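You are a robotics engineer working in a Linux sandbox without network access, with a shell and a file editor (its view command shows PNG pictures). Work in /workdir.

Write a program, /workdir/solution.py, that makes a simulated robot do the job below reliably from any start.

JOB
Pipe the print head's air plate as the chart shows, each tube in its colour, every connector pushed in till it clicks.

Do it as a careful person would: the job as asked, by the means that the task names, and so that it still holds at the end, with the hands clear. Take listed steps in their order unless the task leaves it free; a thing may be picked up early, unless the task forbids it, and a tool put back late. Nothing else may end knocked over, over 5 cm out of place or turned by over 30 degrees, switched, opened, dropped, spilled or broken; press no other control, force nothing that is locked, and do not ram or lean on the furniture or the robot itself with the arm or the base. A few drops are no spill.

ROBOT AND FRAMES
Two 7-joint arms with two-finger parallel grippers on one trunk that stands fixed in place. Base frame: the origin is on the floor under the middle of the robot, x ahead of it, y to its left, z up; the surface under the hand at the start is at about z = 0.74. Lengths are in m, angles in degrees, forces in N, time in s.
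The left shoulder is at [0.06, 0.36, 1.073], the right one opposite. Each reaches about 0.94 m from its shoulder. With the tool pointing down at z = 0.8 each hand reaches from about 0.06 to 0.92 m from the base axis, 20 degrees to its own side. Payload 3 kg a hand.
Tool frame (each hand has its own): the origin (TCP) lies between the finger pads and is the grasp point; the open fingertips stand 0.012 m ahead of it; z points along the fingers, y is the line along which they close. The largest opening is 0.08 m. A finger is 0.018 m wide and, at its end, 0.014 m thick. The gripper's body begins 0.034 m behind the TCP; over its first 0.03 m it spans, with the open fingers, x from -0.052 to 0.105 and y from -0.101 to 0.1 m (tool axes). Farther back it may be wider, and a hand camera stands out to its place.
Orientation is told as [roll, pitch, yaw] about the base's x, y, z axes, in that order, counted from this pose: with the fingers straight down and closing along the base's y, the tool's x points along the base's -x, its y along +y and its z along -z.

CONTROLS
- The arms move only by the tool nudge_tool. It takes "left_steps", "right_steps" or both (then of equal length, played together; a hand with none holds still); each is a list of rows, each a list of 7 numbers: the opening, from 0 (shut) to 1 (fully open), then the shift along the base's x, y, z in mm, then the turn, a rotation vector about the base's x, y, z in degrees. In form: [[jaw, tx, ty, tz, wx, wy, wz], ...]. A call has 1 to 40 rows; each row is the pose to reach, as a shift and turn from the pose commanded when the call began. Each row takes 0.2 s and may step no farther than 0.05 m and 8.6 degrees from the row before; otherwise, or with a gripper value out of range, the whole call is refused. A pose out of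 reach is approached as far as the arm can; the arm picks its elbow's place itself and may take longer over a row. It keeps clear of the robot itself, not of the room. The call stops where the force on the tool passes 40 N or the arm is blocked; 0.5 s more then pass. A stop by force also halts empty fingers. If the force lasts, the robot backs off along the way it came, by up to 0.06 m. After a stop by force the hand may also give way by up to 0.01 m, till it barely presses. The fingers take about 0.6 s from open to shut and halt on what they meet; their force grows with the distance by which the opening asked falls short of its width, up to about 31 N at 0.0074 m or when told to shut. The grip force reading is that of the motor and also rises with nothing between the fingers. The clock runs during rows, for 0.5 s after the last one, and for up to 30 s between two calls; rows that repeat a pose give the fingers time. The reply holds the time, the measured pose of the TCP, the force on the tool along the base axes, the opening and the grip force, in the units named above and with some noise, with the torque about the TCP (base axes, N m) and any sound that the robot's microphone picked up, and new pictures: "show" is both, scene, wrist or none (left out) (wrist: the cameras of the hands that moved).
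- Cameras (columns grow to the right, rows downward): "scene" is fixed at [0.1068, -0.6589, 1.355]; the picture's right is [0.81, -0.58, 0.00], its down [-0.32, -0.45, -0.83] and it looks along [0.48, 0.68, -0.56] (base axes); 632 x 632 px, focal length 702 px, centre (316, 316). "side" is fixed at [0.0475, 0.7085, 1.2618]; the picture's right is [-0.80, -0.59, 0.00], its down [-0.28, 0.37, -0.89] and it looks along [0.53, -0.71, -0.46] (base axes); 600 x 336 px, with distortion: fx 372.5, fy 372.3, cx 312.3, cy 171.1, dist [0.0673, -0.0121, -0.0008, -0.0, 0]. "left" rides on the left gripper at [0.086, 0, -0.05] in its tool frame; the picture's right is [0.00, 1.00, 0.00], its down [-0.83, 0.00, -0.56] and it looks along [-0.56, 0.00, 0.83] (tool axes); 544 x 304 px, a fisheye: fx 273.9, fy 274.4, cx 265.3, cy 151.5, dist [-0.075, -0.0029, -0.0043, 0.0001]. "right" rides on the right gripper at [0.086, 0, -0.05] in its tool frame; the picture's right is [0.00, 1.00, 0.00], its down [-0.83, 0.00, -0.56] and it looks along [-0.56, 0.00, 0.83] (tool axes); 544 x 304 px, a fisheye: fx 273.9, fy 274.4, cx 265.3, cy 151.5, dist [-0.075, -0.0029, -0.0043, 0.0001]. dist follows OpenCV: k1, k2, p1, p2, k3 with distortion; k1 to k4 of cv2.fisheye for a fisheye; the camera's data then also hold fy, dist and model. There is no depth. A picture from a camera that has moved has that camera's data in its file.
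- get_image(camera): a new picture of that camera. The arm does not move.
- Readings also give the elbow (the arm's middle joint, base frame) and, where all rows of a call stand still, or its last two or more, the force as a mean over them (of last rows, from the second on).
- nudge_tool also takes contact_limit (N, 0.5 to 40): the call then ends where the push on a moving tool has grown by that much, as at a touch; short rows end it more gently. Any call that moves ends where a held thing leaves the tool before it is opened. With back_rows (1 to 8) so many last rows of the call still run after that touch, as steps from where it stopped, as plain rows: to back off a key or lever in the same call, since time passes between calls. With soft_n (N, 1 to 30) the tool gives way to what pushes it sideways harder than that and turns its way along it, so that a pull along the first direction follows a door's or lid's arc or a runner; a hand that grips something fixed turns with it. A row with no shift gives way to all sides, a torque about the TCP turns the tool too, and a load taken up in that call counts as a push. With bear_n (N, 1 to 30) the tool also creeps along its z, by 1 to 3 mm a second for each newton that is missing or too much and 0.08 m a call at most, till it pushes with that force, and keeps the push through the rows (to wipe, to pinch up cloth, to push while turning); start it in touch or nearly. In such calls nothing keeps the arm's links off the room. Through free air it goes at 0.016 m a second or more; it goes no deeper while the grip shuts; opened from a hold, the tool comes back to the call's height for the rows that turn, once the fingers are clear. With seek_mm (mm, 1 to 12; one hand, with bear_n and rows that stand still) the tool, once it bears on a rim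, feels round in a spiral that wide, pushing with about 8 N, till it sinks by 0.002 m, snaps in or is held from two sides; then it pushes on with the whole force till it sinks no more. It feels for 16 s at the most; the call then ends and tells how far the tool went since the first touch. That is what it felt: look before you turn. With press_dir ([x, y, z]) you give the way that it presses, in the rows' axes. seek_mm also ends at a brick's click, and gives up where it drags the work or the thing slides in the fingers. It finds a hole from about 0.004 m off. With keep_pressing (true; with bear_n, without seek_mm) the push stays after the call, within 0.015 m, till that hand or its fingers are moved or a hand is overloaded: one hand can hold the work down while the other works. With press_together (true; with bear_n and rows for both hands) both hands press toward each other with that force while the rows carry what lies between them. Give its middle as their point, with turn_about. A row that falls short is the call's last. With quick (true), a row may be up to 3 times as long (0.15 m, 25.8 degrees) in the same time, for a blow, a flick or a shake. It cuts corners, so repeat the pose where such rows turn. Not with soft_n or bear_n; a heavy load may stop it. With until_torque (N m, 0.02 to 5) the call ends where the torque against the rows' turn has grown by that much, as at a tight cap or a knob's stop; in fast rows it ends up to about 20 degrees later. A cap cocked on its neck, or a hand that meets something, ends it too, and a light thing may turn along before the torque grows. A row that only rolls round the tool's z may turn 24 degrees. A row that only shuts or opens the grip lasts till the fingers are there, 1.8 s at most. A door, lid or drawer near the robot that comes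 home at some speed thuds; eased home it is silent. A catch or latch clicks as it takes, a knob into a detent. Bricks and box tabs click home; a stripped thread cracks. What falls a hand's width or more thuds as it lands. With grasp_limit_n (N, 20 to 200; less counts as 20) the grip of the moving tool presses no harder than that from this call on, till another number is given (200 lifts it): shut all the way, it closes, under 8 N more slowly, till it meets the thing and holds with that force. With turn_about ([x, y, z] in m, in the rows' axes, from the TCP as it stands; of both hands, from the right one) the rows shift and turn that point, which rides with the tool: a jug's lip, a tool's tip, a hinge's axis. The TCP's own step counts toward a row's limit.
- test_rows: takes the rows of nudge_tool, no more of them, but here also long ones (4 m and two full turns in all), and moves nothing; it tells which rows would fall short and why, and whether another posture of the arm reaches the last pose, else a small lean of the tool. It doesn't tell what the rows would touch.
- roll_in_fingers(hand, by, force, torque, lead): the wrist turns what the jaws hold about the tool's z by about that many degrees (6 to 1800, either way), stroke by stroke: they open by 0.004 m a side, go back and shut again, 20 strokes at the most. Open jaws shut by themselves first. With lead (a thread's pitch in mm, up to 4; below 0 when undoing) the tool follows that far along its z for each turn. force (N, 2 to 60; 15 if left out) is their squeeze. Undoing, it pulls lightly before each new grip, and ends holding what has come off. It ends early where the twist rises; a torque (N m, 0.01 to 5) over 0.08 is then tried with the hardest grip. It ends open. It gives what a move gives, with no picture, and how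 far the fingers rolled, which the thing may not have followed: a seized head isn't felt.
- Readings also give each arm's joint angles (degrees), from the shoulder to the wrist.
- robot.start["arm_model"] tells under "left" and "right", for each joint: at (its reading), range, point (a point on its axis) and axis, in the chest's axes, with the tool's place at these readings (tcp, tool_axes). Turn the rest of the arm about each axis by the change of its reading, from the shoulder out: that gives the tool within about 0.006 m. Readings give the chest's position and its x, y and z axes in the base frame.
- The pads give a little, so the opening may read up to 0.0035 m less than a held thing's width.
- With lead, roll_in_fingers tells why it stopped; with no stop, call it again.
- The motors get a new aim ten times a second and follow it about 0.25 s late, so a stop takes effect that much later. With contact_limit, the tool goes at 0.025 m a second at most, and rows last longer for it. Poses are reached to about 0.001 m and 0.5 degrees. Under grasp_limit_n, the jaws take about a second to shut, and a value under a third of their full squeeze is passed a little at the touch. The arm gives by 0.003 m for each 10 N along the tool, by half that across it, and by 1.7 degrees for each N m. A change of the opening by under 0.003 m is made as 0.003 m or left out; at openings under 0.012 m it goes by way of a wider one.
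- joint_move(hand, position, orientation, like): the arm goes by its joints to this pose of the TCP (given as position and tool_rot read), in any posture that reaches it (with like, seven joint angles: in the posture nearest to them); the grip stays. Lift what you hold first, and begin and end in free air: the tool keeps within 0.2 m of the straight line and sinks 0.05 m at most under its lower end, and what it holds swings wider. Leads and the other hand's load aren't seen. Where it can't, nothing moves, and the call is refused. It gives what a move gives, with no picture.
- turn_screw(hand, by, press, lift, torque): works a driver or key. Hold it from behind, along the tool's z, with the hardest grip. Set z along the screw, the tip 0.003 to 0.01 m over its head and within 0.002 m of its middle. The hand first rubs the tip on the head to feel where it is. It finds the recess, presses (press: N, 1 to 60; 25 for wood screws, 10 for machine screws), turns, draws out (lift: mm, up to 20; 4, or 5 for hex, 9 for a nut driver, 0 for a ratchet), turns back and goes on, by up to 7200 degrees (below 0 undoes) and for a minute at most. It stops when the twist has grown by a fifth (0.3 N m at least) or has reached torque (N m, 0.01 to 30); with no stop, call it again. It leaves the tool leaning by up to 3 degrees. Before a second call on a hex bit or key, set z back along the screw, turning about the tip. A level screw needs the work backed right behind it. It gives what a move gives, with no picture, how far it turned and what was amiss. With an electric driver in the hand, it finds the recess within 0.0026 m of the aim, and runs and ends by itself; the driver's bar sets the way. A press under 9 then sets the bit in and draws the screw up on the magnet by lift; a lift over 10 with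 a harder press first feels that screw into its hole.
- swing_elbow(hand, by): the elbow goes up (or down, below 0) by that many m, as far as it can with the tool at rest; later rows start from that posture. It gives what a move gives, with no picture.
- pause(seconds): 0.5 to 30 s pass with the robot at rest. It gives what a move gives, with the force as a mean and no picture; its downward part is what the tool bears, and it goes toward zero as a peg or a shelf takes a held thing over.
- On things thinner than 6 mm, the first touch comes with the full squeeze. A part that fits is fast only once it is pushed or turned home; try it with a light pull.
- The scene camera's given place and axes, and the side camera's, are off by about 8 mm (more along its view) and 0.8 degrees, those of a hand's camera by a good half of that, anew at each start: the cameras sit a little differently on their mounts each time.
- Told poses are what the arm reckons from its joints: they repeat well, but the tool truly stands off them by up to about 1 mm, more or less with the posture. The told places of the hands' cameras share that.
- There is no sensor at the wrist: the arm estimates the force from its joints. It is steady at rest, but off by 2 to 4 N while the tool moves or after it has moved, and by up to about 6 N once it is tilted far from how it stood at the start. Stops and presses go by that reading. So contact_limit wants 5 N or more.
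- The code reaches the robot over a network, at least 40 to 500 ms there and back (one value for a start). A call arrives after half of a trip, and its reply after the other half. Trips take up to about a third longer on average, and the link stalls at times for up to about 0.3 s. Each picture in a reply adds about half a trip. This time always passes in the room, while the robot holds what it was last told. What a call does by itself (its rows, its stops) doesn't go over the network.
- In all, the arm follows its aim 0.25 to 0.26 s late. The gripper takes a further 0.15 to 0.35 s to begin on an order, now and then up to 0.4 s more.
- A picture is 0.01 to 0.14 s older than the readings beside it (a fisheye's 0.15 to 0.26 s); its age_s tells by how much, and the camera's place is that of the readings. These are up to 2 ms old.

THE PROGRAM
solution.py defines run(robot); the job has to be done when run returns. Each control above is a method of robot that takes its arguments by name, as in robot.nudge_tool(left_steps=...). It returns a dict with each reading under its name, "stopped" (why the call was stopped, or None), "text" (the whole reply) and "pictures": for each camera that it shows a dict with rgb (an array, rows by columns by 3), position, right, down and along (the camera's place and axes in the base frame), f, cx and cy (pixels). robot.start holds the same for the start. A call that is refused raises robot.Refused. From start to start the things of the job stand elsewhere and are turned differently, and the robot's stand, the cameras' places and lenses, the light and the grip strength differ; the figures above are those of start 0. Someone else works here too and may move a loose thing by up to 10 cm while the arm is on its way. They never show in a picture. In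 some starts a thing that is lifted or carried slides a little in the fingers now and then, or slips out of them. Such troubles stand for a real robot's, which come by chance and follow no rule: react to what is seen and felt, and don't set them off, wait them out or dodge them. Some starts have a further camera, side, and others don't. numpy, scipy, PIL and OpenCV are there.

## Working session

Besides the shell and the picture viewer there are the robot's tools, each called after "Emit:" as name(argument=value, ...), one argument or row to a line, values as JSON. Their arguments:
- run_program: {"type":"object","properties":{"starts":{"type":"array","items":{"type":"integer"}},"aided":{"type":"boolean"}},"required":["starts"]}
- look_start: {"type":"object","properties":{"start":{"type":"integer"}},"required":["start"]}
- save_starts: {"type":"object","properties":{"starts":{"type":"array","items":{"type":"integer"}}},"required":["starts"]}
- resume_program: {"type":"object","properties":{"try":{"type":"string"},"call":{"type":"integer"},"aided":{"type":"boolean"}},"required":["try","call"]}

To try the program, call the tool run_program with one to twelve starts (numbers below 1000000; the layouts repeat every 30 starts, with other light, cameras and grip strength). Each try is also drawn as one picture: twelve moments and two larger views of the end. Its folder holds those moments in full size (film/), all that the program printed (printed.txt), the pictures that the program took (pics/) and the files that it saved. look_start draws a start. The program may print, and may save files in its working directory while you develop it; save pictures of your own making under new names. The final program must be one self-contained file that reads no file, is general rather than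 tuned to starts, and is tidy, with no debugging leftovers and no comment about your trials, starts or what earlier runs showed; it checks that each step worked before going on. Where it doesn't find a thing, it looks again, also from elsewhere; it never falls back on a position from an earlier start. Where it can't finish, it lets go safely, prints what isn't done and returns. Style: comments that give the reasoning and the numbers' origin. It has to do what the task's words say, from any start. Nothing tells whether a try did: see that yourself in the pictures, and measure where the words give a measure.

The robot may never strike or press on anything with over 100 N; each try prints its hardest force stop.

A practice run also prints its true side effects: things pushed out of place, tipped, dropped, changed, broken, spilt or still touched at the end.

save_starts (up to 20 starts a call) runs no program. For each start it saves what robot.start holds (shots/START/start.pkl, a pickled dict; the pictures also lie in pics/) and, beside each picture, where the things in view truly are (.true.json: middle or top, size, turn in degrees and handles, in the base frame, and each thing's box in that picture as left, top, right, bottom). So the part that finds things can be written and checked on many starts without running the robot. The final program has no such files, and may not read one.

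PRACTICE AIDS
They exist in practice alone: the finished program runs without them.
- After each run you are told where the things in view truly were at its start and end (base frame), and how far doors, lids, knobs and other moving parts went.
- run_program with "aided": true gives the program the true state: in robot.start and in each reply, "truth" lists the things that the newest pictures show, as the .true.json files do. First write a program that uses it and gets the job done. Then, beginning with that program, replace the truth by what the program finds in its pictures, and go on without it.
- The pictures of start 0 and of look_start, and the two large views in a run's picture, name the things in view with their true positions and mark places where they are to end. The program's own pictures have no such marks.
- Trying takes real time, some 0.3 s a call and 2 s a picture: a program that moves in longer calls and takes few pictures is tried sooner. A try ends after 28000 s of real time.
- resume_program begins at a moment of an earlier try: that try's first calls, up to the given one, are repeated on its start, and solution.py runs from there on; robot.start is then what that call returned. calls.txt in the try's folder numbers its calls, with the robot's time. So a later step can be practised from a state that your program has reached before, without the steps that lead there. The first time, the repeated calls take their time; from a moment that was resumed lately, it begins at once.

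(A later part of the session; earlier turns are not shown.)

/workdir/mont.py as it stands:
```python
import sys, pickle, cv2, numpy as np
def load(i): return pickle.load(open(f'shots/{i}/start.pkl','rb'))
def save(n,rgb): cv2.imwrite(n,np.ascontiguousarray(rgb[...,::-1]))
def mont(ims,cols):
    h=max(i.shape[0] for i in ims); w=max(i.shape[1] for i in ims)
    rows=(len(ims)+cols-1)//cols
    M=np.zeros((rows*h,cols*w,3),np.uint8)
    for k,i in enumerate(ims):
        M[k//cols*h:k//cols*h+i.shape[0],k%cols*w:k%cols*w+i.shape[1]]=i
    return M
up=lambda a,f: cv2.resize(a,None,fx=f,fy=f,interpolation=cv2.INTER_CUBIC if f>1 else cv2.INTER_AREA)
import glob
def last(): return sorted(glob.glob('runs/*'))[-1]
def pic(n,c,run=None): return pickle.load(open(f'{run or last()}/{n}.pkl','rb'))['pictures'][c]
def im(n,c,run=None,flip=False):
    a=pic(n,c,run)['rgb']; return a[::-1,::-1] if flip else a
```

```bash
mkdir -p /workdir/src && cd /workdir && cat > src/a_geom.py <<'EOF'
import cv2
import numpy as np
from scipy import ndimage
from scipy.optimize import least_squares
from scipy.spatial.transform import Rotation

UP = np.array([0.0, 0.0, 1.0])


# ---------------------------------------------------------------- geometry

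def unit(vector):
    vector = np.asarray(vector, float)
    return vector / np.linalg.norm(vector)


def level(bearing):
    """The level direction that lies so many degrees left of straight ahead."""
    return np.array([np.cos(np.radians(bearing)), np.sin(np.radians(bearing)), 0.0])


def bearing_of(vector):
    return np.degrees(np.arctan2(vector[1], vector[0]))


def angle_between(a, b):
    return np.degrees(np.arccos(np.clip(unit(a) @ unit(b), -1, 1)))


def turn(vector):
    """The matrix of a rotation vector in degrees."""
    return Rotation.from_rotvec(vector, degrees=True).as_matrix()


def turn_from(a, b):
    """The least rotation that takes the direction a to b."""
    axis = np.cross(unit(a), unit(b))
    return turn(axis / max(np.linalg.norm(axis), 1e-9) * angle_between(a, b))


def tool_axes(roll, pitch, yaw):
    """The tool's x, y and z as columns, from an orientation as the robot tells it."""
    return Rotation.from_euler("xyz", [roll, pitch, yaw], degrees=True).as_matrix() @ np.diag([-1.0, 1.0, -1.0])


# ---------------------------------------------------------------- cameras

LENS = np.array([0.086, 0.0, -0.05])        # a hand camera's place in its tool frame
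SIGHT = unit([-0.56, 0.0, 0.83])            # and the way it looks


class Picture:
    """A hand camera's picture. trim corrects the camera's told data: a shift (m) and a turn
    (rad) in the camera's own axes, and the relative error of its focal length."""

    def __init__(self, data, trim):
        self.data = data
        self.rgb = data["rgb"].astype(np.float32)
        self.set_trim(trim)

    def set_trim(self, trim):
        data = self.data
        told = Rotation.from_matrix(np.array([data["right"], data["down"], data["along"]]).T)
        self.eye = np.array(data["position"]) + told.apply(trim[:3])
        self.axes = (told * Rotation.from_rotvec(trim[3:6])).as_matrix()
        self.focal = np.array([data["f"], data["fy"]]) * (1 + trim[6])
        self.centre = np.array([data["cx"], data["cy"]])

    def bend(self, angle):
        """The fisheye's image radius, over the angle off its axis."""
        return np.polyval([*self.data["dist"][::-1], 1.0], angle * angle)

    def project(self, points):
        local = (np.asarray(points) - self.eye) @ self.axes
        radius = np.hypot(local[..., 0], local[..., 1]) + 1e-12
        angle = np.minimum(np.arctan2(radius, local[..., 2]), 1.45)
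        return self.centre + self.focal * local[..., :2] * (angle * self.bend(angle) / radius)[..., None]

    def shows(self, points, margin=3):
        """Whether points lie in the picture; its corners, past 62 degrees, are black."""
        rows, columns = self.rgb.shape[:2]
        pixel = self.project(points)
        sight = np.asarray(points) - self.eye
        ahead = sight @ self.axes[:, 2] > 0.47 * np.linalg.norm(sight, axis=-1)
        return ahead & np.all((pixel > margin) & (pixel < [columns - 1 - margin, rows - 1 - margin]), axis=-1)

    def sample(self, points, image=None):
        """The image (by default the colours) at a two-dimensional array of points."""
        pixel = self.project(points).astype(np.float32)
        return cv2.remap(self.rgb if image is None else image, pixel[..., 0], pixel[..., 1],
                         cv2.INTER_LINEAR, borderMode=cv2.BORDER_REPLICATE)


def level_grid(middle, half, step):
    """Points of a level plane round middle; rows run along x and columns along y."""
    x, y = (np.arange(-round(h / step), round(h / step) + 1) * step for h in np.broadcast_to(half, 2))
    return np.stack(np.broadcast_arrays(x[:, None], y[None, :], 0.0), axis=-1) + middle


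def view_of(target, distance, axes):
    """The TCP at which a hand so turned has the target in the middle of its picture."""
    return np.asarray(target) - axes @ (LENS + SIGHT * distance)

EOF
cat > src/b_rig.py <<'EOF'

# ---------------------------------------------------------------- arms

class Trouble(Exception):
    """A step did not work."""


class Rig:
    """The two arms, with the newest readings and the trim of their cameras."""

    def __init__(self, robot):
        self.robot = robot
        self.reply = robot.start
        self.jaw = {hand: 1.0 for hand in ("left", "right")}
        self.trim = {hand: np.zeros(7) for hand in ("left", "right")}
        self.heard = ""

    def take(self, reply):
        self.reply = reply
        self.heard += " ".join(line for line in reply["text"].splitlines() if line.startswith("heard"))
        dbg.reply(self)  #DBG

    def place(self, hand):
        return np.array(self.reply[hand + "_position"])

    def axes(self, hand):
        return tool_axes(*self.reply[hand + "_tool_rot"])

    def opening(self, hand):
        return self.reply[hand + "_opening"]

    def move(self, goals, hold=0, stride=0.035, swing=8.0, **options):
        """Takes each hand of goals to its (place, axes) on a straight line, both together; None
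        keeps either as it is. Rows are reckoned from the measured pose, so errors don't add up.
        stride (m) and swing (degrees) are a row's longest step. Tells whether no stop came."""
        paths, count = {}, 1
        for hand, (place, axes) in goals.items():
            shift = np.zeros(3) if place is None else np.asarray(place) - self.place(hand)
            spin = np.zeros(3) if axes is None else Rotation.from_matrix(
                axes @ self.axes(hand).T).as_rotvec(degrees=True)
            count = max(count, int(np.ceil(max(np.linalg.norm(shift) / stride, np.linalg.norm(spin) / swing))))
            paths[hand] = np.r_[shift * 1000, spin]
        shares, done = [*np.arange(1, count + 1) / count] + [1.0] * hold, 0.0
        while shares:
            part, shares = shares[:40], shares[40:]
            steps = {hand + "_steps": [[self.jaw[hand], *(path * (share - done)).tolist()] for share in part]
                     for hand, path in paths.items()}
            self.take(self.robot.nudge_tool(**steps, **options))
            if self.reply["stopped"]:
                return False
            done = part[-1]
        dbg.goal(self, goals)  #DBG
        return True

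    def go(self, hand, place=None, axes=None, **options):
        return self.move({hand: (place, axes)}, **options)

    def set_jaw(self, hand, opening):
        """Opens or shuts the fingers to a width in m; a lone row lasts till they are there."""
        self.jaw[hand] = opening / 0.08
        self.go(hand, hold=3)

    def wait(self, seconds):
        self.take(self.robot.pause(seconds=seconds))

    def look(self, hand):
        """A picture from a hand at rest."""
        reply = self.robot.get_image(camera=hand)
        dbg.picture(self, hand, reply)  #DBG
        return Picture(reply["pictures"][hand], self.trim[hand])

EOF
cat > src/c_plate.py <<'EOF'

# ---------------------------------------------------------------- the plate

TABLE = 0.74
COLLAR_TOP = TABLE + 0.056
# The ports' blue collars, (x, y) from the middle of the plate, as measured on it.
PORTS = {
    "AIR": (-0.0757, 0.1137), "P": (-0.0735, 0.0432),
    "1A": (-0.049, -0.0256), "1B": (-0.086, -0.0256),
    "2A": (-0.049, -0.0876), "2B": (-0.086, -0.0876),
    "3A": (-0.049, -0.1496), "3B": (-0.086, -0.1496),
    "SQUEEGEE DOWN": (0.078, 0.1585), "SQUEEGEE UP": (0.078, 0.0944),
    "FLOOD DOWN": (0.078, 0.0365), "FLOOD UP": (0.078, -0.0273),
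    "LIFT DOWN": (0.078, -0.0853), "LIFT UP": (0.078, -0.149),
}


class Plate:
    """Where the plate lies: its middle at the collars' height, and its turn in degrees."""

    def __init__(self, middle, yaw):
        self.middle, self.yaw = np.array(middle, float), yaw

    def at(self, x, y, z=0.0):
        return self.middle + turn(UP * self.yaw) @ [x, y, z]

    def port(self, name):
        return self.at(*PORTS[name])


def blueness(picture, points):
    colours = picture.sample(points)
    return np.maximum(colours[..., 2] - colours[..., 0], 0) / picture.rgb.mean()


def disc(inner, outer, step, size):
    """A soft-edged ring on a square of pixels, as weights that sum to one."""
    offsets = np.arange(-size, size + 1) * step
    radius = np.hypot(offsets[:, None], offsets[None, :])
    ring = np.clip((outer - radius) / step + 0.5, 0, 1) * np.clip((radius - inner) / step + 0.5, 0, 1)
    return (ring / ring.sum()).astype(np.float32)


def spot_plate(picture):
    """The plate roughly, from one picture: the place where its pattern of collars fits best."""
    step, margin = 0.001, 220
    grid = level_grid([0.56, -0.07, COLLAR_TOP], (0.36, 0.46), step)
    collar = disc(0.004, 0.007, step, 11) - disc(0.008, 0.011, step, 11)
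    # Clipped, so that one very blue thing does not outweigh several collars.
    fit = np.clip(cv2.filter2D(blueness(picture, grid), -1, collar), 0, 0.2) * picture.shows(grid) / 0.2
    fit = np.pad(cv2.dilate(fit, np.ones((3, 3))), margin)
    rows, columns = grid.shape[:2]
    best_count, best = 8, None
    for yaw in range(-20, 21):
        offsets = np.round(np.array(list(PORTS.values())) @ turn(UP * yaw)[:2, :2].T / step).astype(int) + margin
        count = sum(fit[i:i + rows, j:j + columns] for i, j in offsets)
        count = cv2.blur(count, (3, 3))
        if count.max() > best_count:
            best_count, best = count.max(), Plate(grid[np.unravel_index(count.argmax(), count.shape)], yaw)
    return best


def find_collar(picture, guess, reach):
    """The centre of the collar's top near guess, on the level of guess, or None. The top is a
    blue ring from 4 to 7 mm radius round a grey middle."""
    step, size = 0.00025, 26
    if not picture.shows(guess, margin=10) or unit(picture.eye - guess)[2] < 0.55:
        return None
    grid = level_grid(guess, reach + size * step, step)
    blue = blueness(picture, grid)
    mask = (disc(-1, 0.0064, step, size) > 0).astype(np.float32)
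    offsets = np.arange(-size, size + 1) * step
    ring = np.clip((np.hypot(offsets[:, None], offsets[None, :]) - 0.004) / 0.001 + 0.5, 0, 1).astype(np.float32)
    match = np.nan_to_num(cv2.matchTemplate(blue, ring, cv2.TM_CCOEFF_NORMED, mask=mask), posinf=0, neginf=0)
    centred = (ring - ring[mask > 0].mean()) * mask
    match[cv2.matchTemplate(blue, centred, cv2.TM_CCORR) < 0.15 * (centred ** 2).sum()] = 0
    i, j = np.unravel_index(match.argmax(), match.shape)
    if match[i, j] < 0.8 or min(i, j) < 1 or max(i, j) > len(match) - 2:
        return None
    peak = [(a - c) / (2 * (a - 2 * b + c)) for a, b, c in (match[i - 1:i + 2, j], match[i, j - 1:j + 2])]
    return grid[i + size, j + size] + np.r_[peak, 0] * step


def calibrate(rig, plate, pictures):
    """Fits the plate's pose and both cameras' trims to the collars in all pictures. The hands are
    turned differently in each, which tells an error of a camera's mount from one of the plate."""
    hands = list(pictures)
    prior = np.array([0.005] * 3 + [0.01] * 3 + [0.01])     # about how far a camera is off
    state = np.r_[plate.middle, plate.yaw, np.concatenate([rig.trim[hand] for hand in hands])]

    def apply(state):
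        for k, hand in enumerate(hands):
            rig.trim[hand] = state[4 + 7 * k:11 + 7 * k].copy()
            for picture in pictures[hand]:
                picture.set_trim(rig.trim[hand])
        return Plate(state[:3], state[3])

    def misfit(state):
        fitted = apply(state)
        errors = [picture.project(fitted.port(name)) - pixel for picture, name, pixel in seen]
        return np.concatenate(errors + [0.3 * rig.trim[hand] / prior for hand in hands])

    for reach in (0.016, 0.005, 0.003):
        plate, seen = apply(state), []
        for picture in sum(pictures.values(), []):
            for name in PORTS:
                centre = find_collar(picture, plate.port(name), reach)
                if centre is not None:
                    seen.append((picture, name, picture.project(centre)))
        if len(seen) < 5 * sum(map(len, pictures.values())):
            return None
        result = least_squares(misfit, state, loss="soft_l1", f_scale=0.5, x_scale="jac")
        state = result.x
    dbg.say("calibrated", len(seen), np.median(np.abs(result.fun)).round(2), state[:4].round(4), *[(rig.trim[hand] * 1000).round(1) for hand in hands])  #DBG
    return apply(state) if np.median(np.abs(result.fun)) < 0.6 else None

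EOF
cat > src/dbg.py <<'EOF'
import pickle, time
class dbg:
    n=0; t0=time.time(); truth=[]; tag=''; verbose=False; last=None
    def say(*a): print(' ',*a)
    def reply(rig):
        r=rig.reply; dbg.n+=1
        if 'truth' in r and r['truth']: dbg.truth=r['truth']
        h=[l for l in r['text'].splitlines() if l.startswith('heard')]
        if r['stopped'] or h: print('   call',dbg.n,r['clock'],'STOP',str(r['stopped'])[:110],h,'FL',r['left_ft_force'],'FR',r['right_ft_force'])
    def goal(rig,goals):
        for h,(p,R) in goals.items():
            e=0 if p is None else np.linalg.norm(rig.place(h)-p); a=0 if R is None else np.degrees(Rotation.from_matrix(R@rig.axes(h).T).magnitude())
            if e>0.004 or a>2: print('   call',dbg.n,'OFF',h,round(e,4),round(a,1),np.round(rig.reply[h+'_joint angles']).astype(int).tolist())
    def picture(rig,hand,r):
        dbg.n+=1
        if r.get('truth'): dbg.truth=r['truth']
        pickle.dump(dict(data=r['pictures'][hand],trim=rig.trim[hand],hand=hand,tag=dbg.tag,truth=r.get('truth'),reply={k:v for k,v in rig.reply.items() if k not in('pictures','truth','arm_model')}),open(f'p{dbg.n:03d}.pkl','wb'))
    def state(rig,t):
        r=rig.reply
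        print(t,'call',dbg.n,'t',r['clock'],'real',int(time.time()-dbg.t0),*[f"{h[0]} {rig.place(h).round(3).tolist()} {np.round(r[h+'_tool_rot']).astype(int).tolist()} op {rig.opening(h)} q {np.round(r[h+'_joint angles']).astype(int).tolist()}".replace(', ',',') for h in('left','right')])
EOF
cat > exp.py <<'EOF'
HIGH=1.06
def run(robot):
    rig=Rig(robot)
    down=tool_axes(0,30,0)
    rig.move({'left':([0.45,0.40,1.12],down),'right':(view_of([0.53,-0.08,COLLAR_TOP],0.37,down),down)},hold=2)
    dbg.tag='first'; first=rig.look('right'); plate=spot_plate(first); print(plate.middle,plate.yaw); dbg.state(rig,'first')
    pics={'right':[first],'left':[]}
    dbg.tag='cal'
    for (x,y),d,pitch,yaw in (((-.02,-.07),.22,20,-50),((-.02,.06),.25,-10,10),((-.02,-.02),.24,-10,65),((-.03,-.08),.22,15,115)):
        R=tool_axes(0,pitch,yaw); rig.go('right',view_of(plate.at(x,y),d,R),R,hold=2); pics['right'].append(rig.look('right')); dbg.state(rig,'cal')
    dbg.tag='table'
    for x,R in ((.54,tool_axes(0,25,90)),):
        rig.go('right',view_of([x,plate.middle[1]-.30,TABLE],.37,R),R,hold=2); rig.look('right'); dbg.state(rig,'table')
    rig.go('right',[.42,-.45,1.12],tool_axes(0,0,60))
    dbg.tag='cal'
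    for (x,y),d,pitch,yaw in (((-.02,.05),.25,-10,-60),((-.03,.04),.22,20,0),((-.03,.08),.24,5,70)):
        R=tool_axes(0,pitch,yaw); rig.go('left',view_of(plate.at(x,y),d,R),R,hold=2); pics['left'].append(rig.look('left')); dbg.state(rig,'cal')
    plate=calibrate(rig,plate,pics)
    dbg.tag='table'
    for x,R in ((.54,tool_axes(0,25,90)),):
        rig.go('left',view_of([x,plate.middle[1]+.31,TABLE],.37,R),R,hold=2); rig.look('left'); dbg.state(rig,'table')
    pickle.dump((plate.middle,plate.yaw,rig.trim),open('cal.pkl','wb'))
EOF
cat > build.sh <<'EOF'
#!/bin/sh
# build.sh [exp.py]: the parts, the debugging hooks and an experiment
cd /workdir; cat src/[a-z]_*.py src/dbg.py > core.py; cat core.py $1 > solution.py; python3 -m py_compile solution.py
EOF
chmod +x build.sh; ./build.sh exp.py
```

```text
(no output)
```

Emit:
run_program(
  starts=[0,7,3,8],
  aided=true,
)

```text
start 0: the program ran to its end; ended at 34 s after 21 calls; force stops 0; side effects: none; picture: runs/012_start0/film.png
truly, at the start (base frame, m): black air tube middle [0.392, 0.361, 0.743]; black tube connector middle [0.394, 0.256, 0.746], turned 31.0 degrees; black tube connector middle [0.433, 0.265, 0.746], turned -178.0 degrees; green air tube middle [0.722, 0.356, 0.744]; green tube connector middle [0.756, 0.254, 0.746], turned -155.0 degrees; green tube connector middle [0.781, 0.276, 0.746], turned -157.0 degrees; orange air tube middle [0.682, 0.364, 0.744]; orange tube connector middle [0.658, 0.264, 0.746], turned 174.0 degrees; orange tube connector middle [0.683, 0.261, 0.747], turned -153.0 degrees; green air tube middle [0.362, -0.285, 0.742]; green tube connector middle [0.387, -0.183, 0.746], turned -24.0 degrees; green tube connector middle [0.423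, -0.2, 0.746], turned -24.0 degrees; orange air tube middle [0.516, -0.326, 0.743]; orange tube connector middle [0.526, -0.222, 0.746], turned 87.0 degrees; orange tube connector middle [0.564, -0.234, 0.746], turned 2.0 degrees; green air tube middle [0.477, 0.37, 0.743]
truly, at the end (base frame, m): black air tube middle [0.392, 0.361, 0.743]; black tube connector middle [0.394, 0.256, 0.746], turned 31.0 degrees; black tube connector middle [0.433, 0.265, 0.746], turned -178.0 degrees; green air tube middle [0.722, 0.356, 0.744]; green tube connector middle [0.756, 0.254, 0.746], turned -155.0 degrees; green tube connector middle [0.781, 0.276, 0.746], turned -157.0 degrees; orange air tube middle [0.682, 0.364, 0.744]; orange tube connector middle [0.658, 0.264, 0.746], turned 174.0 degrees; orange tube connector middle [0.683, 0.261, 0.747], turned -153.0 degrees; green air tube middle [0.362, -0.285, 0.742]; green tube connector middle [0.387, -0.183, 0.746], turned -24.0 degrees; green tube connector middle [0.423, -0.2, 0.746], turned -24.0 degrees; orange air tube middle [0.516, -0.326, 0.743]; orange tube connector middle [0.526, -0.222, 0.746], turned 87.0 degrees; orange tube connector middle [0.564, -0.234, 0.746], turned 2.0 degrees; green air tube middle [0.477, 0.37, 0.743]
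[0.577 0.035 0.796] 0
first call 2 t 2.1 real 3 l [0.45,0.4,1.121] [0,30,0] op 0.08 q [-3,-9,-1,120,-2,100,-4] r [0.553,-0.08,1.079] [0,30,0] op 0.08 q [17,21,9,87,10,99,26]
cal call 4 t 5.3 real 6 l [0.45,0.4,1.12] [0,30,0] op 0.08 q [-3,-9,-1,120,-2,100,-4] r [0.564,-0.043,0.933] [0,20,-50] op 0.08 q [22,20,6,113,22,54,63]
cal call 6 t 8.4 real 8 l [0.45,0.4,1.12] [0,30,0] op 0.08 q [-3,-9,-1,119,-2,100,-4] r [0.477,0.081,0.941] [0,-10,10] op 0.08 q [38,16,10,120,-15,36,48]
cal call 8 t 11.3 real 11 l [0.45,0.4,1.12] [0,30,0] op 0.08 q [-3,-9,-1,119,-2,100,-4] r [0.526,-0.051,0.934] [0,-10,65] op 0.08 q [14,10,18,131,4,31,-36]
cal call 10 t 14.1 real 14 l [0.45,0.4,1.12] [0,30,0] op 0.08 q [-3,-9,-1,119,-2,100,-4] r [0.548,-0.046,0.933] [0,15,115] op 0.08 q [20,18,18,117,-26,52,-61]
table call 12 t 16.9 real 18 l [0.45,0.4,1.12] [0,30,0] op 0.08 q [-3,-9,-1,120,-2,100,-4] r [0.54,-0.266,1.024] [0,25,90] op 0.08 q [10,-2,9,129,-26,64,-58]
cal call 15 t 22.2 real 22 l [0.517,0.154,0.942] [0,-10,-60] op 0.08 q [14,0,10,142,11,30,-46] r [0.42,-0.45,1.12] [0,0,60] op 0.08 q [-1,-34,-11,143,-7,71,-68]
cal call 17 t 25.4 real 25 l [0.556,0.075,0.933] [0,20,0] op 0.08 q [21,23,7,106,7,69,24] r [0.42,-0.449,1.12] [0,0,60] op 0.08 q [-1,-34,-11,143,-7,71,-68]
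cal call 19 t 28.6 real 29 l [0.535,0.082,0.949] [0,5,70] op 0.08 q [29,9,0,126,8,44,94] r [0.42,-0.449,1.12] [0,0,60] op 0.08 q [-1,-34,-11,143,-7,71,-68]
  calibrated 51 0.16 [ 0.58    0.0298  0.7965 -0.1527] [-2.4  3.8 -1.2 -1.1 -4.8 -4.5 -1.7] [-0.3  1.3  1.3 10.2 -6.8 -9.2 -3.4]
table call 21 t 33.8 real 35 l [0.54,0.339,1.024] [0,25,90] op 0.08 q [11,-7,-16,135,28,57,69] r [0.42,-0.449,1.12] [0,0,60] op 0.08 q [-1,-34,-11,143,-7,71,-68]

start 7: the program ran to its end; ended at 36 s after 21 calls; force stops 0; side effects: none; picture: runs/012_start7/film.png
truly, at the start (base frame, m): black air tube middle [0.463, 0.202, 0.743]; black tube connector middle [0.461, 0.097, 0.746], turned 29.0 degrees; black tube connector middle [0.5, 0.104, 0.746], turned 180.0 degrees; green air tube middle [0.726, 0.204, 0.744]; green tube connector middle [0.749, 0.103, 0.746], turned 27.0 degrees; green tube connector middle [0.787, 0.117, 0.746], turned 26.0 degrees; orange air tube middle [0.665, 0.173, 0.745]; orange tube connector middle [0.636, 0.072, 0.746], turned -6.0 degrees; orange tube connector middle [0.676, 0.069, 0.746], turned -1.0 degrees; green air tube middle [0.474, -0.526, 0.743]; green tube connector middle [0.485, -0.422, 0.746], turned 11.0 degrees; green tube connector middle [0.523, -0.434, 0.746], turned 152.0 degrees; orange air tube middle [0.562, -0.518, 0.743]; orange tube connector middle [0.587, -0.417, 0.746], turned 78.0 degrees; orange tube connector middle [0.623, -0.434, 0.746], turned -6.0 degrees; green air tube middle [0.601, 0.171, 0.743]
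truly, at the end (base frame, m): black air tube middle [0.463, 0.202, 0.743]; black tube connector middle [0.461, 0.097, 0.746], turned 29.0 degrees; black tube connector middle [0.5, 0.104, 0.746], turned 180.0 degrees; green air tube middle [0.726, 0.204, 0.744]; green tube connector middle [0.749, 0.103, 0.746], turned 27.0 degrees; green tube connector middle [0.787, 0.117, 0.746], turned 26.0 degrees; orange air tube middle [0.665, 0.173, 0.745]; orange tube connector middle [0.636, 0.072, 0.746], turned -6.0 degrees; orange tube connector middle [0.676, 0.069, 0.746], turned -1.0 degrees; green air tube middle [0.474, -0.526, 0.743]; green tube connector middle [0.485, -0.422, 0.746], turned 11.0 degrees; green tube connector middle [0.523, -0.434, 0.746], turned 152.0 degrees; orange air tube middle [0.562, -0.518, 0.743]; orange tube connector middle [0.587, -0.417, 0.746], turned 78.0 degrees; orange tube connector middle [0.623, -0.434, 0.746], turned -6.0 degrees; green air tube middle [0.601, 0.171, 0.743]
[ 0.629 -0.177  0.796] 0
first call 2 t 2.7 real 3 l [0.45,0.4,1.12] [0,30,0] op 0.0799 q [6,-9,-10,119,-3,100,-3] r [0.554,-0.08,1.079] [0,30,0] op 0.0799 q [14,22,13,87,8,99,27]
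cal call 4 t 5.8 real 6 l [0.45,0.4,1.12] [0,30,0] op 0.0799 q [6,-9,-10,119,-3,100,-3] r [0.616,-0.255,0.933] [0,20,-50] op 0.0799 q [4,19,2,114,19,60,45]
cal call 6 t 9.1 real 9 l [0.45,0.4,1.12] [0,30,0] op 0.0799 q [6,-9,-10,119,-3,100,-3] r [0.53,-0.13,0.941] [0,-10,10] op 0.0799 q [16,4,10,139,-8,28,22]
cal call 8 t 11.9 real 12 l [0.45,0.4,1.12] [0,30,0] op 0.0799 q [6,-9,-10,119,-3,100,-3] r [0.578,-0.264,0.934] [0,-10,65] op 0.0799 q [2,6,7,135,14,34,-67]
cal call 10 t 14.8 real 15 l [0.45,0.4,1.12] [0,30,0] op 0.0799 q [6,-9,-10,119,-3,100,-3] r [0.599,-0.259,0.934] [0,15,115] op 0.0799 q [7,10,6,129,-25,40,-83]
table call 12 t 17.7 real 19 l [0.45,0.4,1.12] [0,30,0] op 0.0799 q [6,-9,-10,119,-3,100,-3] r [0.54,-0.478,1.024] [0,25,90] op 0.0799 q [-3,-6,-4,135,-32,53,-77]
cal call 15 t 23.9 real 24 l [0.568,-0.057,0.942] [0,-10,-60] op 0.0799 q [28,23,12,110,-2,37,-20] r [0.42,-0.45,1.12] [0,0,60] op 0.0799 q [-4,-34,-9,144,-5,70,-69]
cal call 17 t 27.2 real 27 l [0.61,-0.137,0.933] [0,20,0] op 0.0799 q [37,62,5,40,8,93,39] r [0.42,-0.45,1.12] [0,0,60] op 0.0799 q [-4,-34,-9,144,-5,70,-69]
cal call 19 t 30.4 real 30 l [0.586,-0.13,0.948] [0,5,70] op 0.0799 q [51,36,-11,85,13,57,105] r [0.42,-0.45,1.12] [0,0,60] op 0.0799 q [-4,-34,-9,144,-5,70,-69]
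  calibrated 46 0.26 [ 0.6295 -0.1685  0.7943 -1.1969] [  3.8  -2.6   3.1 -12.9   5.9  12.5  16.2] [  1.8  -1.3   3.5  -3.7 -10.1  15.2  -3. ]
table call 21 t 35.9 real 38 l [0.54,0.141,1.024] [0,25,90] op 0.0799 q [36,-3,-17,132,32,47,88] r [0.42,-0.449,1.12] [0,0,60] op 0.0799 q [-4,-34,-9,144,-5,70,-69]

start 3: the program ran to its end; ended at 36 s after 21 calls; force stops 0; side effects: none; picture: runs/012_start3/film.png
truly, at the start (base frame, m): black air tube middle [0.468, 0.395, 0.743]; black tube connector middle [0.436, 0.296, 0.746], turned 12.0 degrees; black tube connector middle [0.476, 0.291, 0.746], turned 163.0 degrees; green air tube middle [0.756, 0.37, 0.743]; green tube connector middle [0.711, 0.275, 0.746], turned 4.0 degrees; green tube connector middle [0.75, 0.265, 0.746], turned 155.0 degrees; orange air tube middle [0.654, 0.419, 0.743]; orange tube connector middle [0.63, 0.317, 0.746], turned 25.0 degrees; orange tube connector middle [0.669, 0.316, 0.746], turned 25.0 degrees; green air tube middle [0.558, -0.347, 0.744]; green tube connector middle [0.52, -0.243, 0.746], turned 18.0 degrees; green tube connector middle [0.561, -0.25, 0.747], turned -159.0 degrees; orange air tube middle [0.608, -0.335, 0.744]; orange tube connector middle [0.6, -0.234, 0.746], turned 169.0 degrees; orange tube connector middle [0.642, -0.232, 0.746], turned 169.0 degrees; green air tube middle [0.588, 0.404, 0.743]
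truly, at the end (base frame, m): black air tube middle [0.468, 0.395, 0.743]; black tube connector middle [0.436, 0.296, 0.746], turned 12.0 degrees; black tube connector middle [0.476, 0.291, 0.746], turned 163.0 degrees; green air tube middle [0.756, 0.37, 0.743]; green tube connector middle [0.711, 0.275, 0.746], turned 4.0 degrees; green tube connector middle [0.75, 0.265, 0.746], turned 155.0 degrees; orange air tube middle [0.654, 0.419, 0.743]; orange tube connector middle [0.63, 0.317, 0.746], turned 25.0 degrees; orange tube connector middle [0.669, 0.316, 0.746], turned 25.0 degrees; green air tube middle [0.558, -0.347, 0.744]; green tube connector middle [0.52, -0.243, 0.746], turned 18.0 degrees; green tube connector middle [0.561, -0.25, 0.747], turned -159.0 degrees; orange air tube middle [0.608, -0.335, 0.744]; orange tube connector middle [0.6, -0.234, 0.746], turned 169.0 degrees; orange tube connector middle [0.642, -0.232, 0.746], turned 169.0 degrees; green air tube middle [0.588, 0.404, 0.743]
[0.623 0.038 0.796] 1
first call 2 t 1.9 real 3 l [0.45,0.4,1.12] [0,30,0] op 0.0799 q [0,-9,-4,120,-3,100,-4] r [0.554,-0.08,1.079] [0,30,0] op 0.0799 q [17,21,9,87,10,99,26]
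cal call 4 t 5.2 real 6 l [0.45,0.4,1.12] [0,30,0] op 0.0799 q [0,-9,-4,120,-3,100,-4] r [0.611,-0.04,0.933] [0,20,-50] op 0.0799 q [22,27,4,102,21,58,64]
cal call 6 t 8.7 real 9 l [0.45,0.4,1.12] [0,30,0] op 0.0799 q [0,-9,-4,120,-3,100,-4] r [0.523,0.083,0.941] [0,-10,10] op 0.0799 q [38,21,7,113,-13,39,44]
cal call 8 t 11.7 real 12 l [0.45,0.4,1.12] [0,30,0] op 0.0799 q [0,-9,-4,120,-3,100,-4] r [0.572,-0.048,0.934] [0,-10,65] op 0.0799 q [11,16,20,122,1,35,-36]
cal call 10 t 14.7 real 15 l [0.45,0.4,1.12] [0,30,0] op 0.0799 q [0,-9,-4,120,-3,100,-4] r [0.595,-0.045,0.934] [0,15,115] op 0.0799 q [17,24,18,108,-27,55,-64]
table call 12 t 17.7 real 19 l [0.45,0.4,1.12] [0,30,0] op 0.0799 q [0,-9,-4,120,-3,100,-4] r [0.54,-0.262,1.024] [0,25,90] op 0.0799 q [8,-2,11,128,-26,65,-57]
cal call 15 t 23.4 real 24 l [0.562,0.157,0.941] [0,-10,-60] op 0.0799 q [14,7,8,134,10,32,-47] r [0.419,-0.45,1.119] [0,0,60] op 0.0799 q [-2,-34,-10,144,-6,70,-69]
cal call 17 t 26.8 real 27 l [0.602,0.078,0.934] [0,20,0] op 0.0799 q [23,30,2,95,7,74,22] r [0.42,-0.45,1.119] [0,0,60] op 0.0799 q [-2,-34,-10,144,-6,70,-69]
cal call 19 t 30.2 real 30 l [0.581,0.085,0.949] [-1,5,70] op 0.0799 q [33,15,-7,118,9,46,90] r [0.42,-0.45,1.119] [0,0,60] op 0.0799 q [-2,-34,-10,144,-6,70,-69]
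  calibrated 50 0.23 [ 0.6288  0.0318  0.796  -0.5541] [-6.7  0.1 -3.3 -7.   2.6 13.9  0.3] [ 1.2 -2.6  8.  -0.  -9.3  3.7 -0.2]
table call 21 t 35.7 real 38 l [0.539,0.341,1.024] [0,25,90] op 0.0799 q [15,-7,-20,134,27,58,69] r [0.42,-0.45,1.119] [0,0,60] op 0.0799 q [-2,-34,-10,144,-6,70,-69]

start 8: the program ran to its end; ended at 34 s after 21 calls; force stops 0; side effects: none; picture: runs/012_start8/film.png
truly, at the start (base frame, m): black air tube middle [0.351, 0.256, 0.743]; black tube connector middle [0.322, 0.156, 0.746], turned 14.0 degrees; black tube connector middle [0.362, 0.152, 0.746], turned 165.0 degrees; green air tube middle [0.683, 0.229, 0.743]; green tube connector middle [0.662, 0.127, 0.746], turned 19.0 degrees; green tube connector middle [0.702, 0.126, 0.746], turned 169.0 degrees; orange air tube middle [0.59, 0.217, 0.743]; orange tube connector middle [0.54, 0.126, 0.746], turned 9.0 degrees; orange tube connector middle [0.578, 0.113, 0.746], turned 9.0 degrees; green air tube middle [0.414, -0.496, 0.744]; green tube connector middle [0.342, -0.42, 0.746], turned 33.0 degrees; green tube connector middle [0.376, -0.398, 0.746], turned 34.0 degrees; orange air tube middle [0.467, -0.481, 0.743]; orange tube connector middle [0.455, -0.377, 0.746], turned 148.0 degrees; orange tube connector middle [0.495, -0.38, 0.746], turned 13.0 degrees; green air tube middle [0.439, 0.269, 0.743]
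truly, at the end (base frame, m): black air tube middle [0.351, 0.256, 0.743]; black tube connector middle [0.322, 0.156, 0.746], turned 14.0 degrees; black tube connector middle [0.362, 0.152, 0.746], turned 165.0 degrees; green air tube middle [0.683, 0.229, 0.743]; green tube connector middle [0.662, 0.127, 0.746], turned 19.0 degrees; green tube connector middle [0.702, 0.126, 0.746], turned 169.0 degrees; orange air tube middle [0.59, 0.217, 0.743]; orange tube connector middle [0.54, 0.126, 0.746], turned 9.0 degrees; orange tube connector middle [0.578, 0.113, 0.746], turned 9.0 degrees; green air tube middle [0.414, -0.496, 0.744]; green tube connector middle [0.342, -0.42, 0.746], turned 33.0 degrees; green tube connector middle [0.376, -0.398, 0.746], turned 34.0 degrees; orange air tube middle [0.467, -0.481, 0.743]; orange tube connector middle [0.455, -0.377, 0.746], turned 148.0 degrees; orange tube connector middle [0.495, -0.38, 0.746], turned 13.0 degrees; green air tube middle [0.439, 0.269, 0.743]
[ 0.475 -0.118  0.796] 0
first call 2 t 2.4 real 3 l [0.45,0.4,1.12] [0,30,0] op 0.08 q [0,-9,-4,120,-3,100,-4] r [0.553,-0.08,1.079] [0,30,0] op 0.08 q [16,21,11,87,9,99,26]
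cal call 4 t 5.4 real 6 l [0.45,0.4,1.12] [0,30,0] op 0.08 q [0,-9,-4,120,-3,100,-4] r [0.462,-0.196,0.934] [0,20,-50] op 0.08 q [11,-2,6,143,24,50,49]
cal call 6 t 8.4 real 9 l [0.45,0.4,1.12] [0,30,0] op 0.08 q [0,-9,-4,120,-3,100,-4] r [0.376,-0.071,0.941] [0,-10,10] op 0.08 q [22,-12,22,155,-2,27,36]
cal call 8 t 11.1 real 11 l [0.45,0.4,1.12] [0,30,0] op 0.08 q [0,-9,-4,120,-3,100,-4] r [0.424,-0.205,0.935] [0,-10,65] op 0.08 q [31,-15,-10,161,10,27,-52]
cal call 10 t 13.7 real 15 l [0.45,0.401,1.12] [0,30,0] op 0.08 q [0,-9,-4,120,-3,100,-4] r [0.446,-0.199,0.933] [0,15,115] op 0.08 q [29,-8,-3,151,-24,40,-70]
table call 12 t 16.6 real 18 l [0.45,0.4,1.12] [0,30,0] op 0.08 q [0,-9,-4,120,-3,100,-4] r [0.54,-0.419,1.024] [0,25,90] op 0.08 q [14,-7,-13,135,-32,57,-70]
cal call 15 t 22.8 real 23 l [0.414,0.001,0.942] [0,-10,-60] op 0.08 q [26,1,20,142,5,28,-19] r [0.421,-0.449,1.121] [0,0,60] op 0.08 q [10,-36,-20,143,-13,72,-63]
cal call 17 t 25.8 real 26 l [0.455,-0.077,0.932] [0,20,0] op 0.08 q [30,25,15,105,8,65,41] r [0.421,-0.449,1.121] [0,0,60] op 0.08 q [10,-36,-20,143,-13,72,-63]
cal call 19 t 28.9 real 30 l [0.434,-0.071,0.949] [0,5,70] op 0.08 q [42,12,7,124,5,42,115] r [0.421,-0.449,1.12] [0,0,60] op 0.08 q [10,-36,-20,143,-13,72,-63]
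  calibrated 56 0.26 [ 0.4789 -0.1188  0.795  -0.4089] [  2.7  -1.4  -0.7 -10.3  -7.2  -1.    1.3] [-1.  -1.2  4.8 -5.   0.5  3.8  2.4]
table call 21 t 34.0 real 37 l [0.54,0.19,1.023] [0,25,90] op 0.08 q [22,-5,-8,134,32,50,83] r [0.421,-0.45,1.12] [0,0,60] op 0.08 q [10,-36,-20,143,-13,72,-63]
```

```bash
cd /workdir && cat > src/dbg.py <<'EOF'
import pickle, time, os
class dbg:
    n=0; t0=time.time(); truth=[]; tag=''; out=None
    def say(*a):
        s=' '.join(str(x.round(4).tolist()).replace(', ',',') if isinstance(x,np.ndarray) else str(round(float(x),4)) if isinstance(x,(float,np.floating)) else str(x) for x in a)
        if os.path.basename(os.getcwd())=='workdir': print(s)
        else: open('log.txt','a').write(s+'\n')
    def reply(rig):
        r=rig.reply; dbg.n+=1
        if 'truth' in r and r['truth']: dbg.truth=r['truth']
        h=[l for l in r['text'].splitlines() if l.startswith('heard')]
        if r['stopped'] or h: dbg.say('   call',dbg.n,r['clock'],'STOP',str(r['stopped'])[:110],h,'FL',r['left_ft_force'],'FR',r['right_ft_force'])
    def goal(rig,goals):
        for h,(p,R) in goals.items():
            e=0 if p is None else np.linalg.norm(rig.place(h)-p); a=0 if R is None else np.degrees(Rotation.from_matrix(R@rig.axes(h).T).magnitude())
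            if e>0.004 or a>2: dbg.say('   call',dbg.n,'OFF',h,round(e,4),round(a,1),np.round(rig.reply[h+'_joint angles']).astype(int))
    def picture(rig,hand,r):
        dbg.n+=1
        if r.get('truth'): dbg.truth=r['truth']
        pickle.dump(dict(data=r['pictures'][hand],trim=rig.trim[hand],hand=hand,tag=dbg.tag,truth=r.get('truth'),reply={k:v for k,v in rig.reply.items() if k not in('pictures','truth','arm_model')}),open(f'p{dbg.n:03d}.pkl','wb'))
    def state(rig,t):
        r=rig.reply
        dbg.say(t,'call',dbg.n,'t',r['clock'],'real',int(time.time()-dbg.t0),*[f"{h[0]} {rig.place(h).round(3).tolist()} {np.round(r[h+'_tool_rot']).astype(int).tolist()} op {rig.opening(h)} q {np.round(r[h+'_joint angles']).astype(int).tolist()}".replace(', ',',') for h in('left','right')])
    def scene(rig,name):
        r=rig.robot.get_image(camera='scene'); dbg.n+=1; cv2.imwrite(f's{dbg.n:03d}_{name}.png',r['pictures']['scene']['rgb'][...,::-1])
EOF
cat > off.py <<'EOF'
from core import *
import glob, sys
from mont import save, mont, up, last
def recs(run,tag=None,hand=None):
    out=[]
    for f in sorted(glob.glob(f'{run}/p[0-9]*.pkl')):
        r=pickle.load(open(f,'rb')); r['n']=int(f[-7:-4]); r['run']=run
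        if (tag is None or r['tag'].startswith(tag)) and (hand is None or r['hand']==hand): out.append(r)
    return out
def P(r,trim=None): return Picture(r['data'],r['trim'] if trim is None else trim)
def u8(a): return np.ascontiguousarray(np.clip(a,0,255).astype(np.uint8))
def dot(im,uv,col=(255,255,0),r=1,f=1):
    for p in np.reshape(uv,(-1,2)): cv2.circle(im,(int(round(((p[0]+.5)*f-.5)*16)),int(round(((p[1]+.5)*f-.5)*16))),int(r*16),col,-1,cv2.LINE_AA,4)
EOF
./build.sh; cat > t5.py <<'EOF'
from off import *
run='runs/012_start7'
m,yaw,trim=pickle.load(open(run+'/cal.pkl','rb')); pl=Plate(m,yaw); ims=[]
for r in recs(run):
    if r['tag']=='table': continue
    p=P(r,trim[r['hand']]); im=u8(p.rgb)
    for n in PORTS:
        c=find_collar(p,pl.port(n),.003)
        dot(im,p.project(pl.port(n)),(255,0,0) if c is None else (0,255,0),1.3)
    ims.append(im)
save('v/a.png',mont(ims,2))
EOF
python3 t5.py
```

```text
(no output)
```

View /workdir/v/a.png

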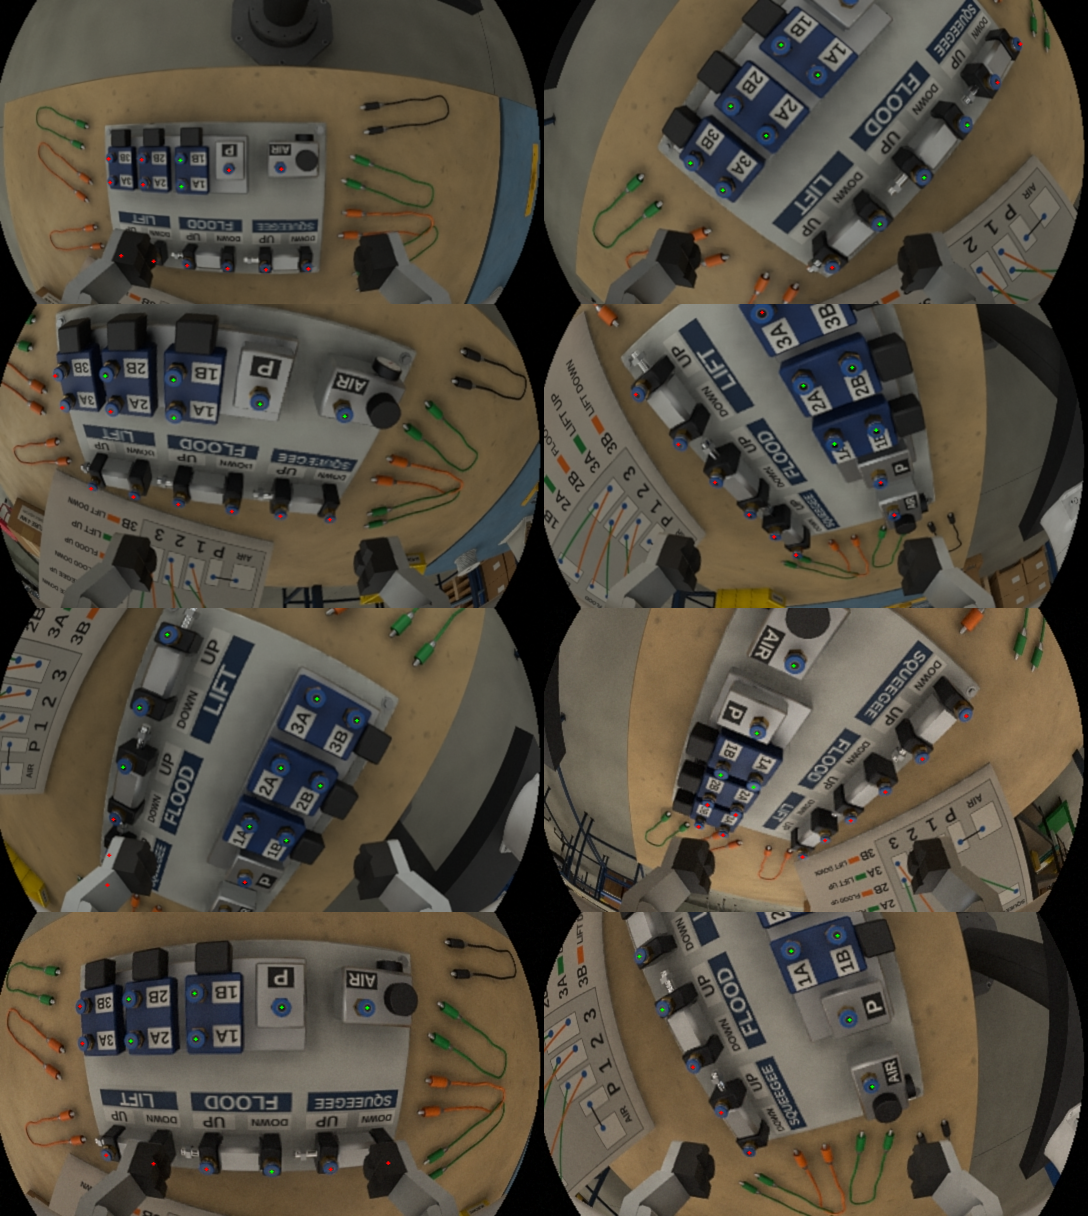

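```bash
cd /workdir && cat > t5.py <<'EOF'
from off import *
run='runs/012_start7'
m,yaw,trim=pickle.load(open(run+'/cal.pkl','rb')); pl=Plate(m,yaw); ims=[]
for r in [r for r in recs(run) if r['tag']!='table'][0:7:2]:
    p=P(r,trim[r['hand']]); row=[];row2=[]
    for n in list(PORTS)[:12]:
        g=level_grid(pl.port(n),.011,.00025); row.append(u8(p.sample(g)*1.3)); row2.append(u8(np.repeat(blueness(p,g)[...,None],3,2)*250))
    ims+=row+row2
save('v/a.png',mont(ims,12))
EOF
python3 t5.py
```

```text
(no output)
```

View /workdir/v/a.png

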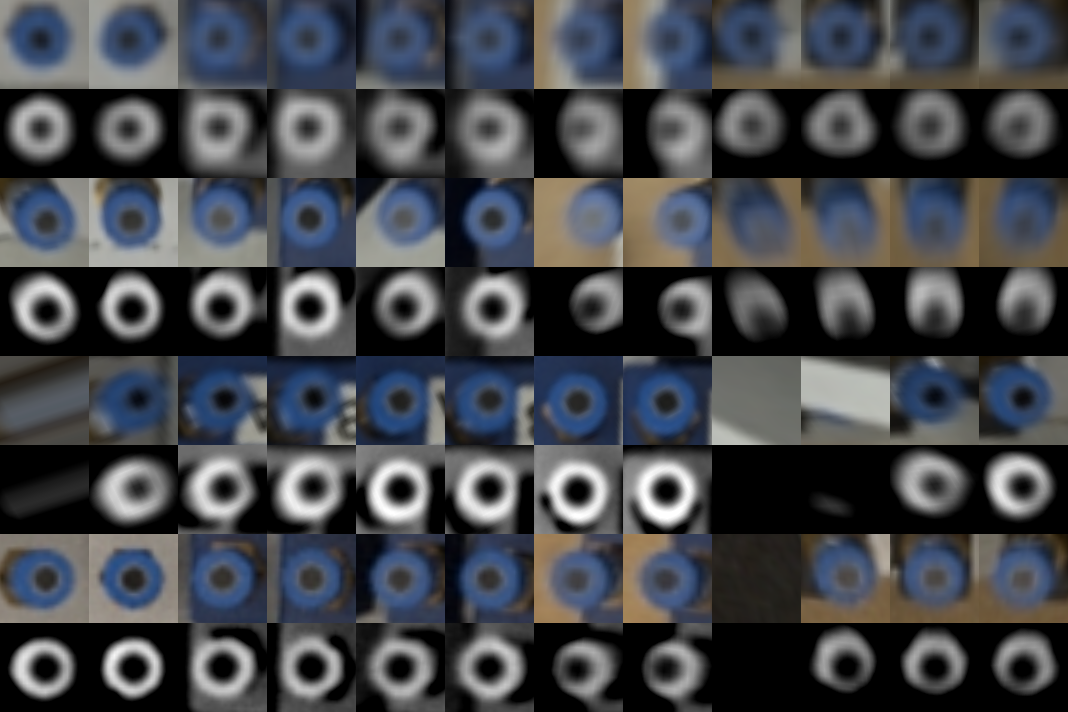

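```bash
cd /workdir && python3 - <<'EOF'
import re
s=open('src/c_plate.py').read()
a=s.index('def find_collar'); b=s.index('def calibrate')
s=s[:a]+'''def find_collar(picture, guess, reach):
    """The centre of the collar's top near guess, on the level of guess, or None. The top is a
    blue ring from 4 to 7 mm radius round a grey middle. Only its inner edge is matched, since
    the outer one melts into whatever lies behind it."""
    step, size = 0.00025, 23
    sight = picture.eye - guess
    pixel = np.linalg.norm(sight) / picture.focal[0]
    if not picture.shows(guess, margin=10) or unit(sight)[2] < 0.6:
        return None
    grid = level_grid(guess, reach + size * step, step)
    blue = blueness(picture, grid)
    mask = (disc(-1, 0.0056, step, size) > 0).astype(np.float32)
    ring = cv2.GaussianBlur(disc(0.0037, 0.0075, step, 2 * size), (0, 0), 1.2 * pixel / step)[size:-size, size:-size]
    ring = ring / ring.max()
    match = np.nan_to_num(cv2.matchTemplate(blue, ring, cv2.TM_CCOEFF_NORMED, mask=mask), posinf=0, neginf=0)
    centred = (ring - ring[mask > 0].mean()) * mask
    match[cv2.matchTemplate(blue, centred, cv2.TM_CCORR) < 0.15 * (centred ** 2).sum()] = 0
    i, j = np.unravel_index(match.argmax(), match.shape)
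    around = match[max(i - 1, 0):i + 2, max(j - 1, 0):j + 2]
    if match[i, j] < 0.8 or around.shape != (3, 3) or not around.all():
        return None
    peak = [(a - c) / (2 * (a - 2 * b + c)) for a, b, c in (around[:, 1], around[1])]
    return grid[i + size, j + size] + np.r_[peak, 0] * step


'''+s[b:]
open('src/c_plate.py','w').write(s)
EOF
./build.sh; cat > t5.py <<'EOF'
from off import *
class R: pass
allobs=[]
for run in sorted(glob.glob(sys.argv[1])):
    rig=R(); rig.trim={h:np.zeros(7) for h in('left','right')}
    rs=[r for r in recs(run) if r['tag'] in('first','cal')]
    pics={h:[P(r,np.zeros(7)) for r in rs if r['hand']==h] for h in('right','left')}
    pl=calibrate(rig,spot_plate(pics['right'][0]),pics)
    for h in pics:
      o=[]
      for p in pics[h]:
        e=[]
        for k,n in enumerate(PORTS):
            c=find_collar(p,pl.port(n),.003)
            if c is not None: e.append(p.project(c)-p.project(pl.port(n))); allobs.append((k,*(c-pl.port(n))[:2]*1000,np.linalg.norm(c-p.eye)))
        o.append(f'{len(e)}:{np.mean(e,0).round(1)}{np.std(e,0).mean().round(1)}' if e else '0')
      print('   ',h,*o)
A=np.array(allobs)
for k,n in enumerate(PORTS):
    a=A[(A[:,0]==k)&(A[:,3]<.28)]; print(n,len(a),np.median(a[:,1:3],0).round(2),a[:,1:3].std(0).round(2),end=' | ')
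EOF
python3 t5.py 'runs/012*'
```

```text
calibrated 64 0.16 [0.5799,0.0299,0.7968,-0.08] [-2.2,3.7,-2.2,-1.3,-5.4,-5.8,1.9] [-1.4,-0.0,0.4,1.9,-4.0,-1.0,-2.2]
    right 12:[-0.1  0. ]0.1 11:[-0.   0.1]0.2 6:[0.2 0.4]0.2 7:[-0.1 -0.2]0.1 11:[ 0.1 -0.2]0.1
    left 3:[-1.4 -1.7]0.8 9:[ 0.3 -0.1]0.6 5:[0.  2.6]0.4
calibrated 66 0.19 [0.6286,0.032,0.796,-0.4113] [-6.3,-0.3,-3.4,-8.2,0.9,11.0,1.3] [1.7,-3.2,8.4,-1.9,-10.2,0.1,0.3]
    right 10:[-0.3 -0. ]0.1 12:[-0.1 -0.2]0.3 6:[ 0.5 -0.1]0.3 7:[0.2 0.2]0.2 11:[0.  0.1]0.2
    left 1:[0.4 0.2]0.0 11:[-0.   0.4]0.2 7:[-0.1 -1.9]0.4
calibrated 66 0.33 [0.6294,-0.1683,0.7949,-1.01] [3.0,-2.8,4.9,-14.3,9.6,9.8,6.6] [1.8,-1.4,3.2,-4.2,-9.7,13.4,-3.0]
    right 8:[-0.3 -0.3]0.2 11:[-0.1  0.1]0.5 6:[ 0.  -0.6]0.4 6:[0.5 0.9]0.5 11:[0.3 0.2]0.4
    left 5:[ 0.7 -0.2]0.3 11:[0.1 0.3]0.2 8:[-0.7 -0.2]0.3
calibrated 70 0.28 [0.4789,-0.1186,0.7954,-0.4107] [2.7,-1.0,-0.1,-9.2,-6.8,-1.2,-1.3] [-0.5,-0.0,4.6,-0.2,-2.5,8.5,5.0]
    right 14:[ 0.1 -0.2]0.2 11:[-0.2  0.3]0.3 6:[-0.2 -0. ]0.2 7:[-0.4  0.2]0.2 11:[ 0.5 -0.3]0.4
    left 5:[-0.3 -1.7]0.5 9:[ 0.5 -0.1]0.4 7:[-0.3  1.8]0.4
AIR 14 [0.48 0.83] [0.86 1.06] | P 18 [0.24 0.29] [0.83 0.83] | 1A 24 [-0.09  0.04] [0.41 0.79] | 1B 22 [-0.19 -0.01] [0.36 0.45] | 2A 20 [0.   0.02] [0.33 0.33] | 2B 20 [-0.06  0.05] [0.33 0.3 ] | 3A 8 [ 0.12 -0.12] [0.18 0.2 ] | 3B 9 [ 0.14 -0.12] [0.16 0.27] | SQUEEGEE DOWN 4 [-0.5   0.39] [0.69 0.58] | SQUEEGEE UP 5 [-0.11  0.17] [0.42 0.82] | FLOOD DOWN 12 [0.03 0.1 ] [0.63 0.93] | FLOOD UP 16 [-0.06 -0.19] [0.6  0.76] | LIFT DOWN 16 [ 0.   -0.14] [0.63 0.74] | LIFT UP 9 [ 0.02 -0.24] [0.66 0.67] | 
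```

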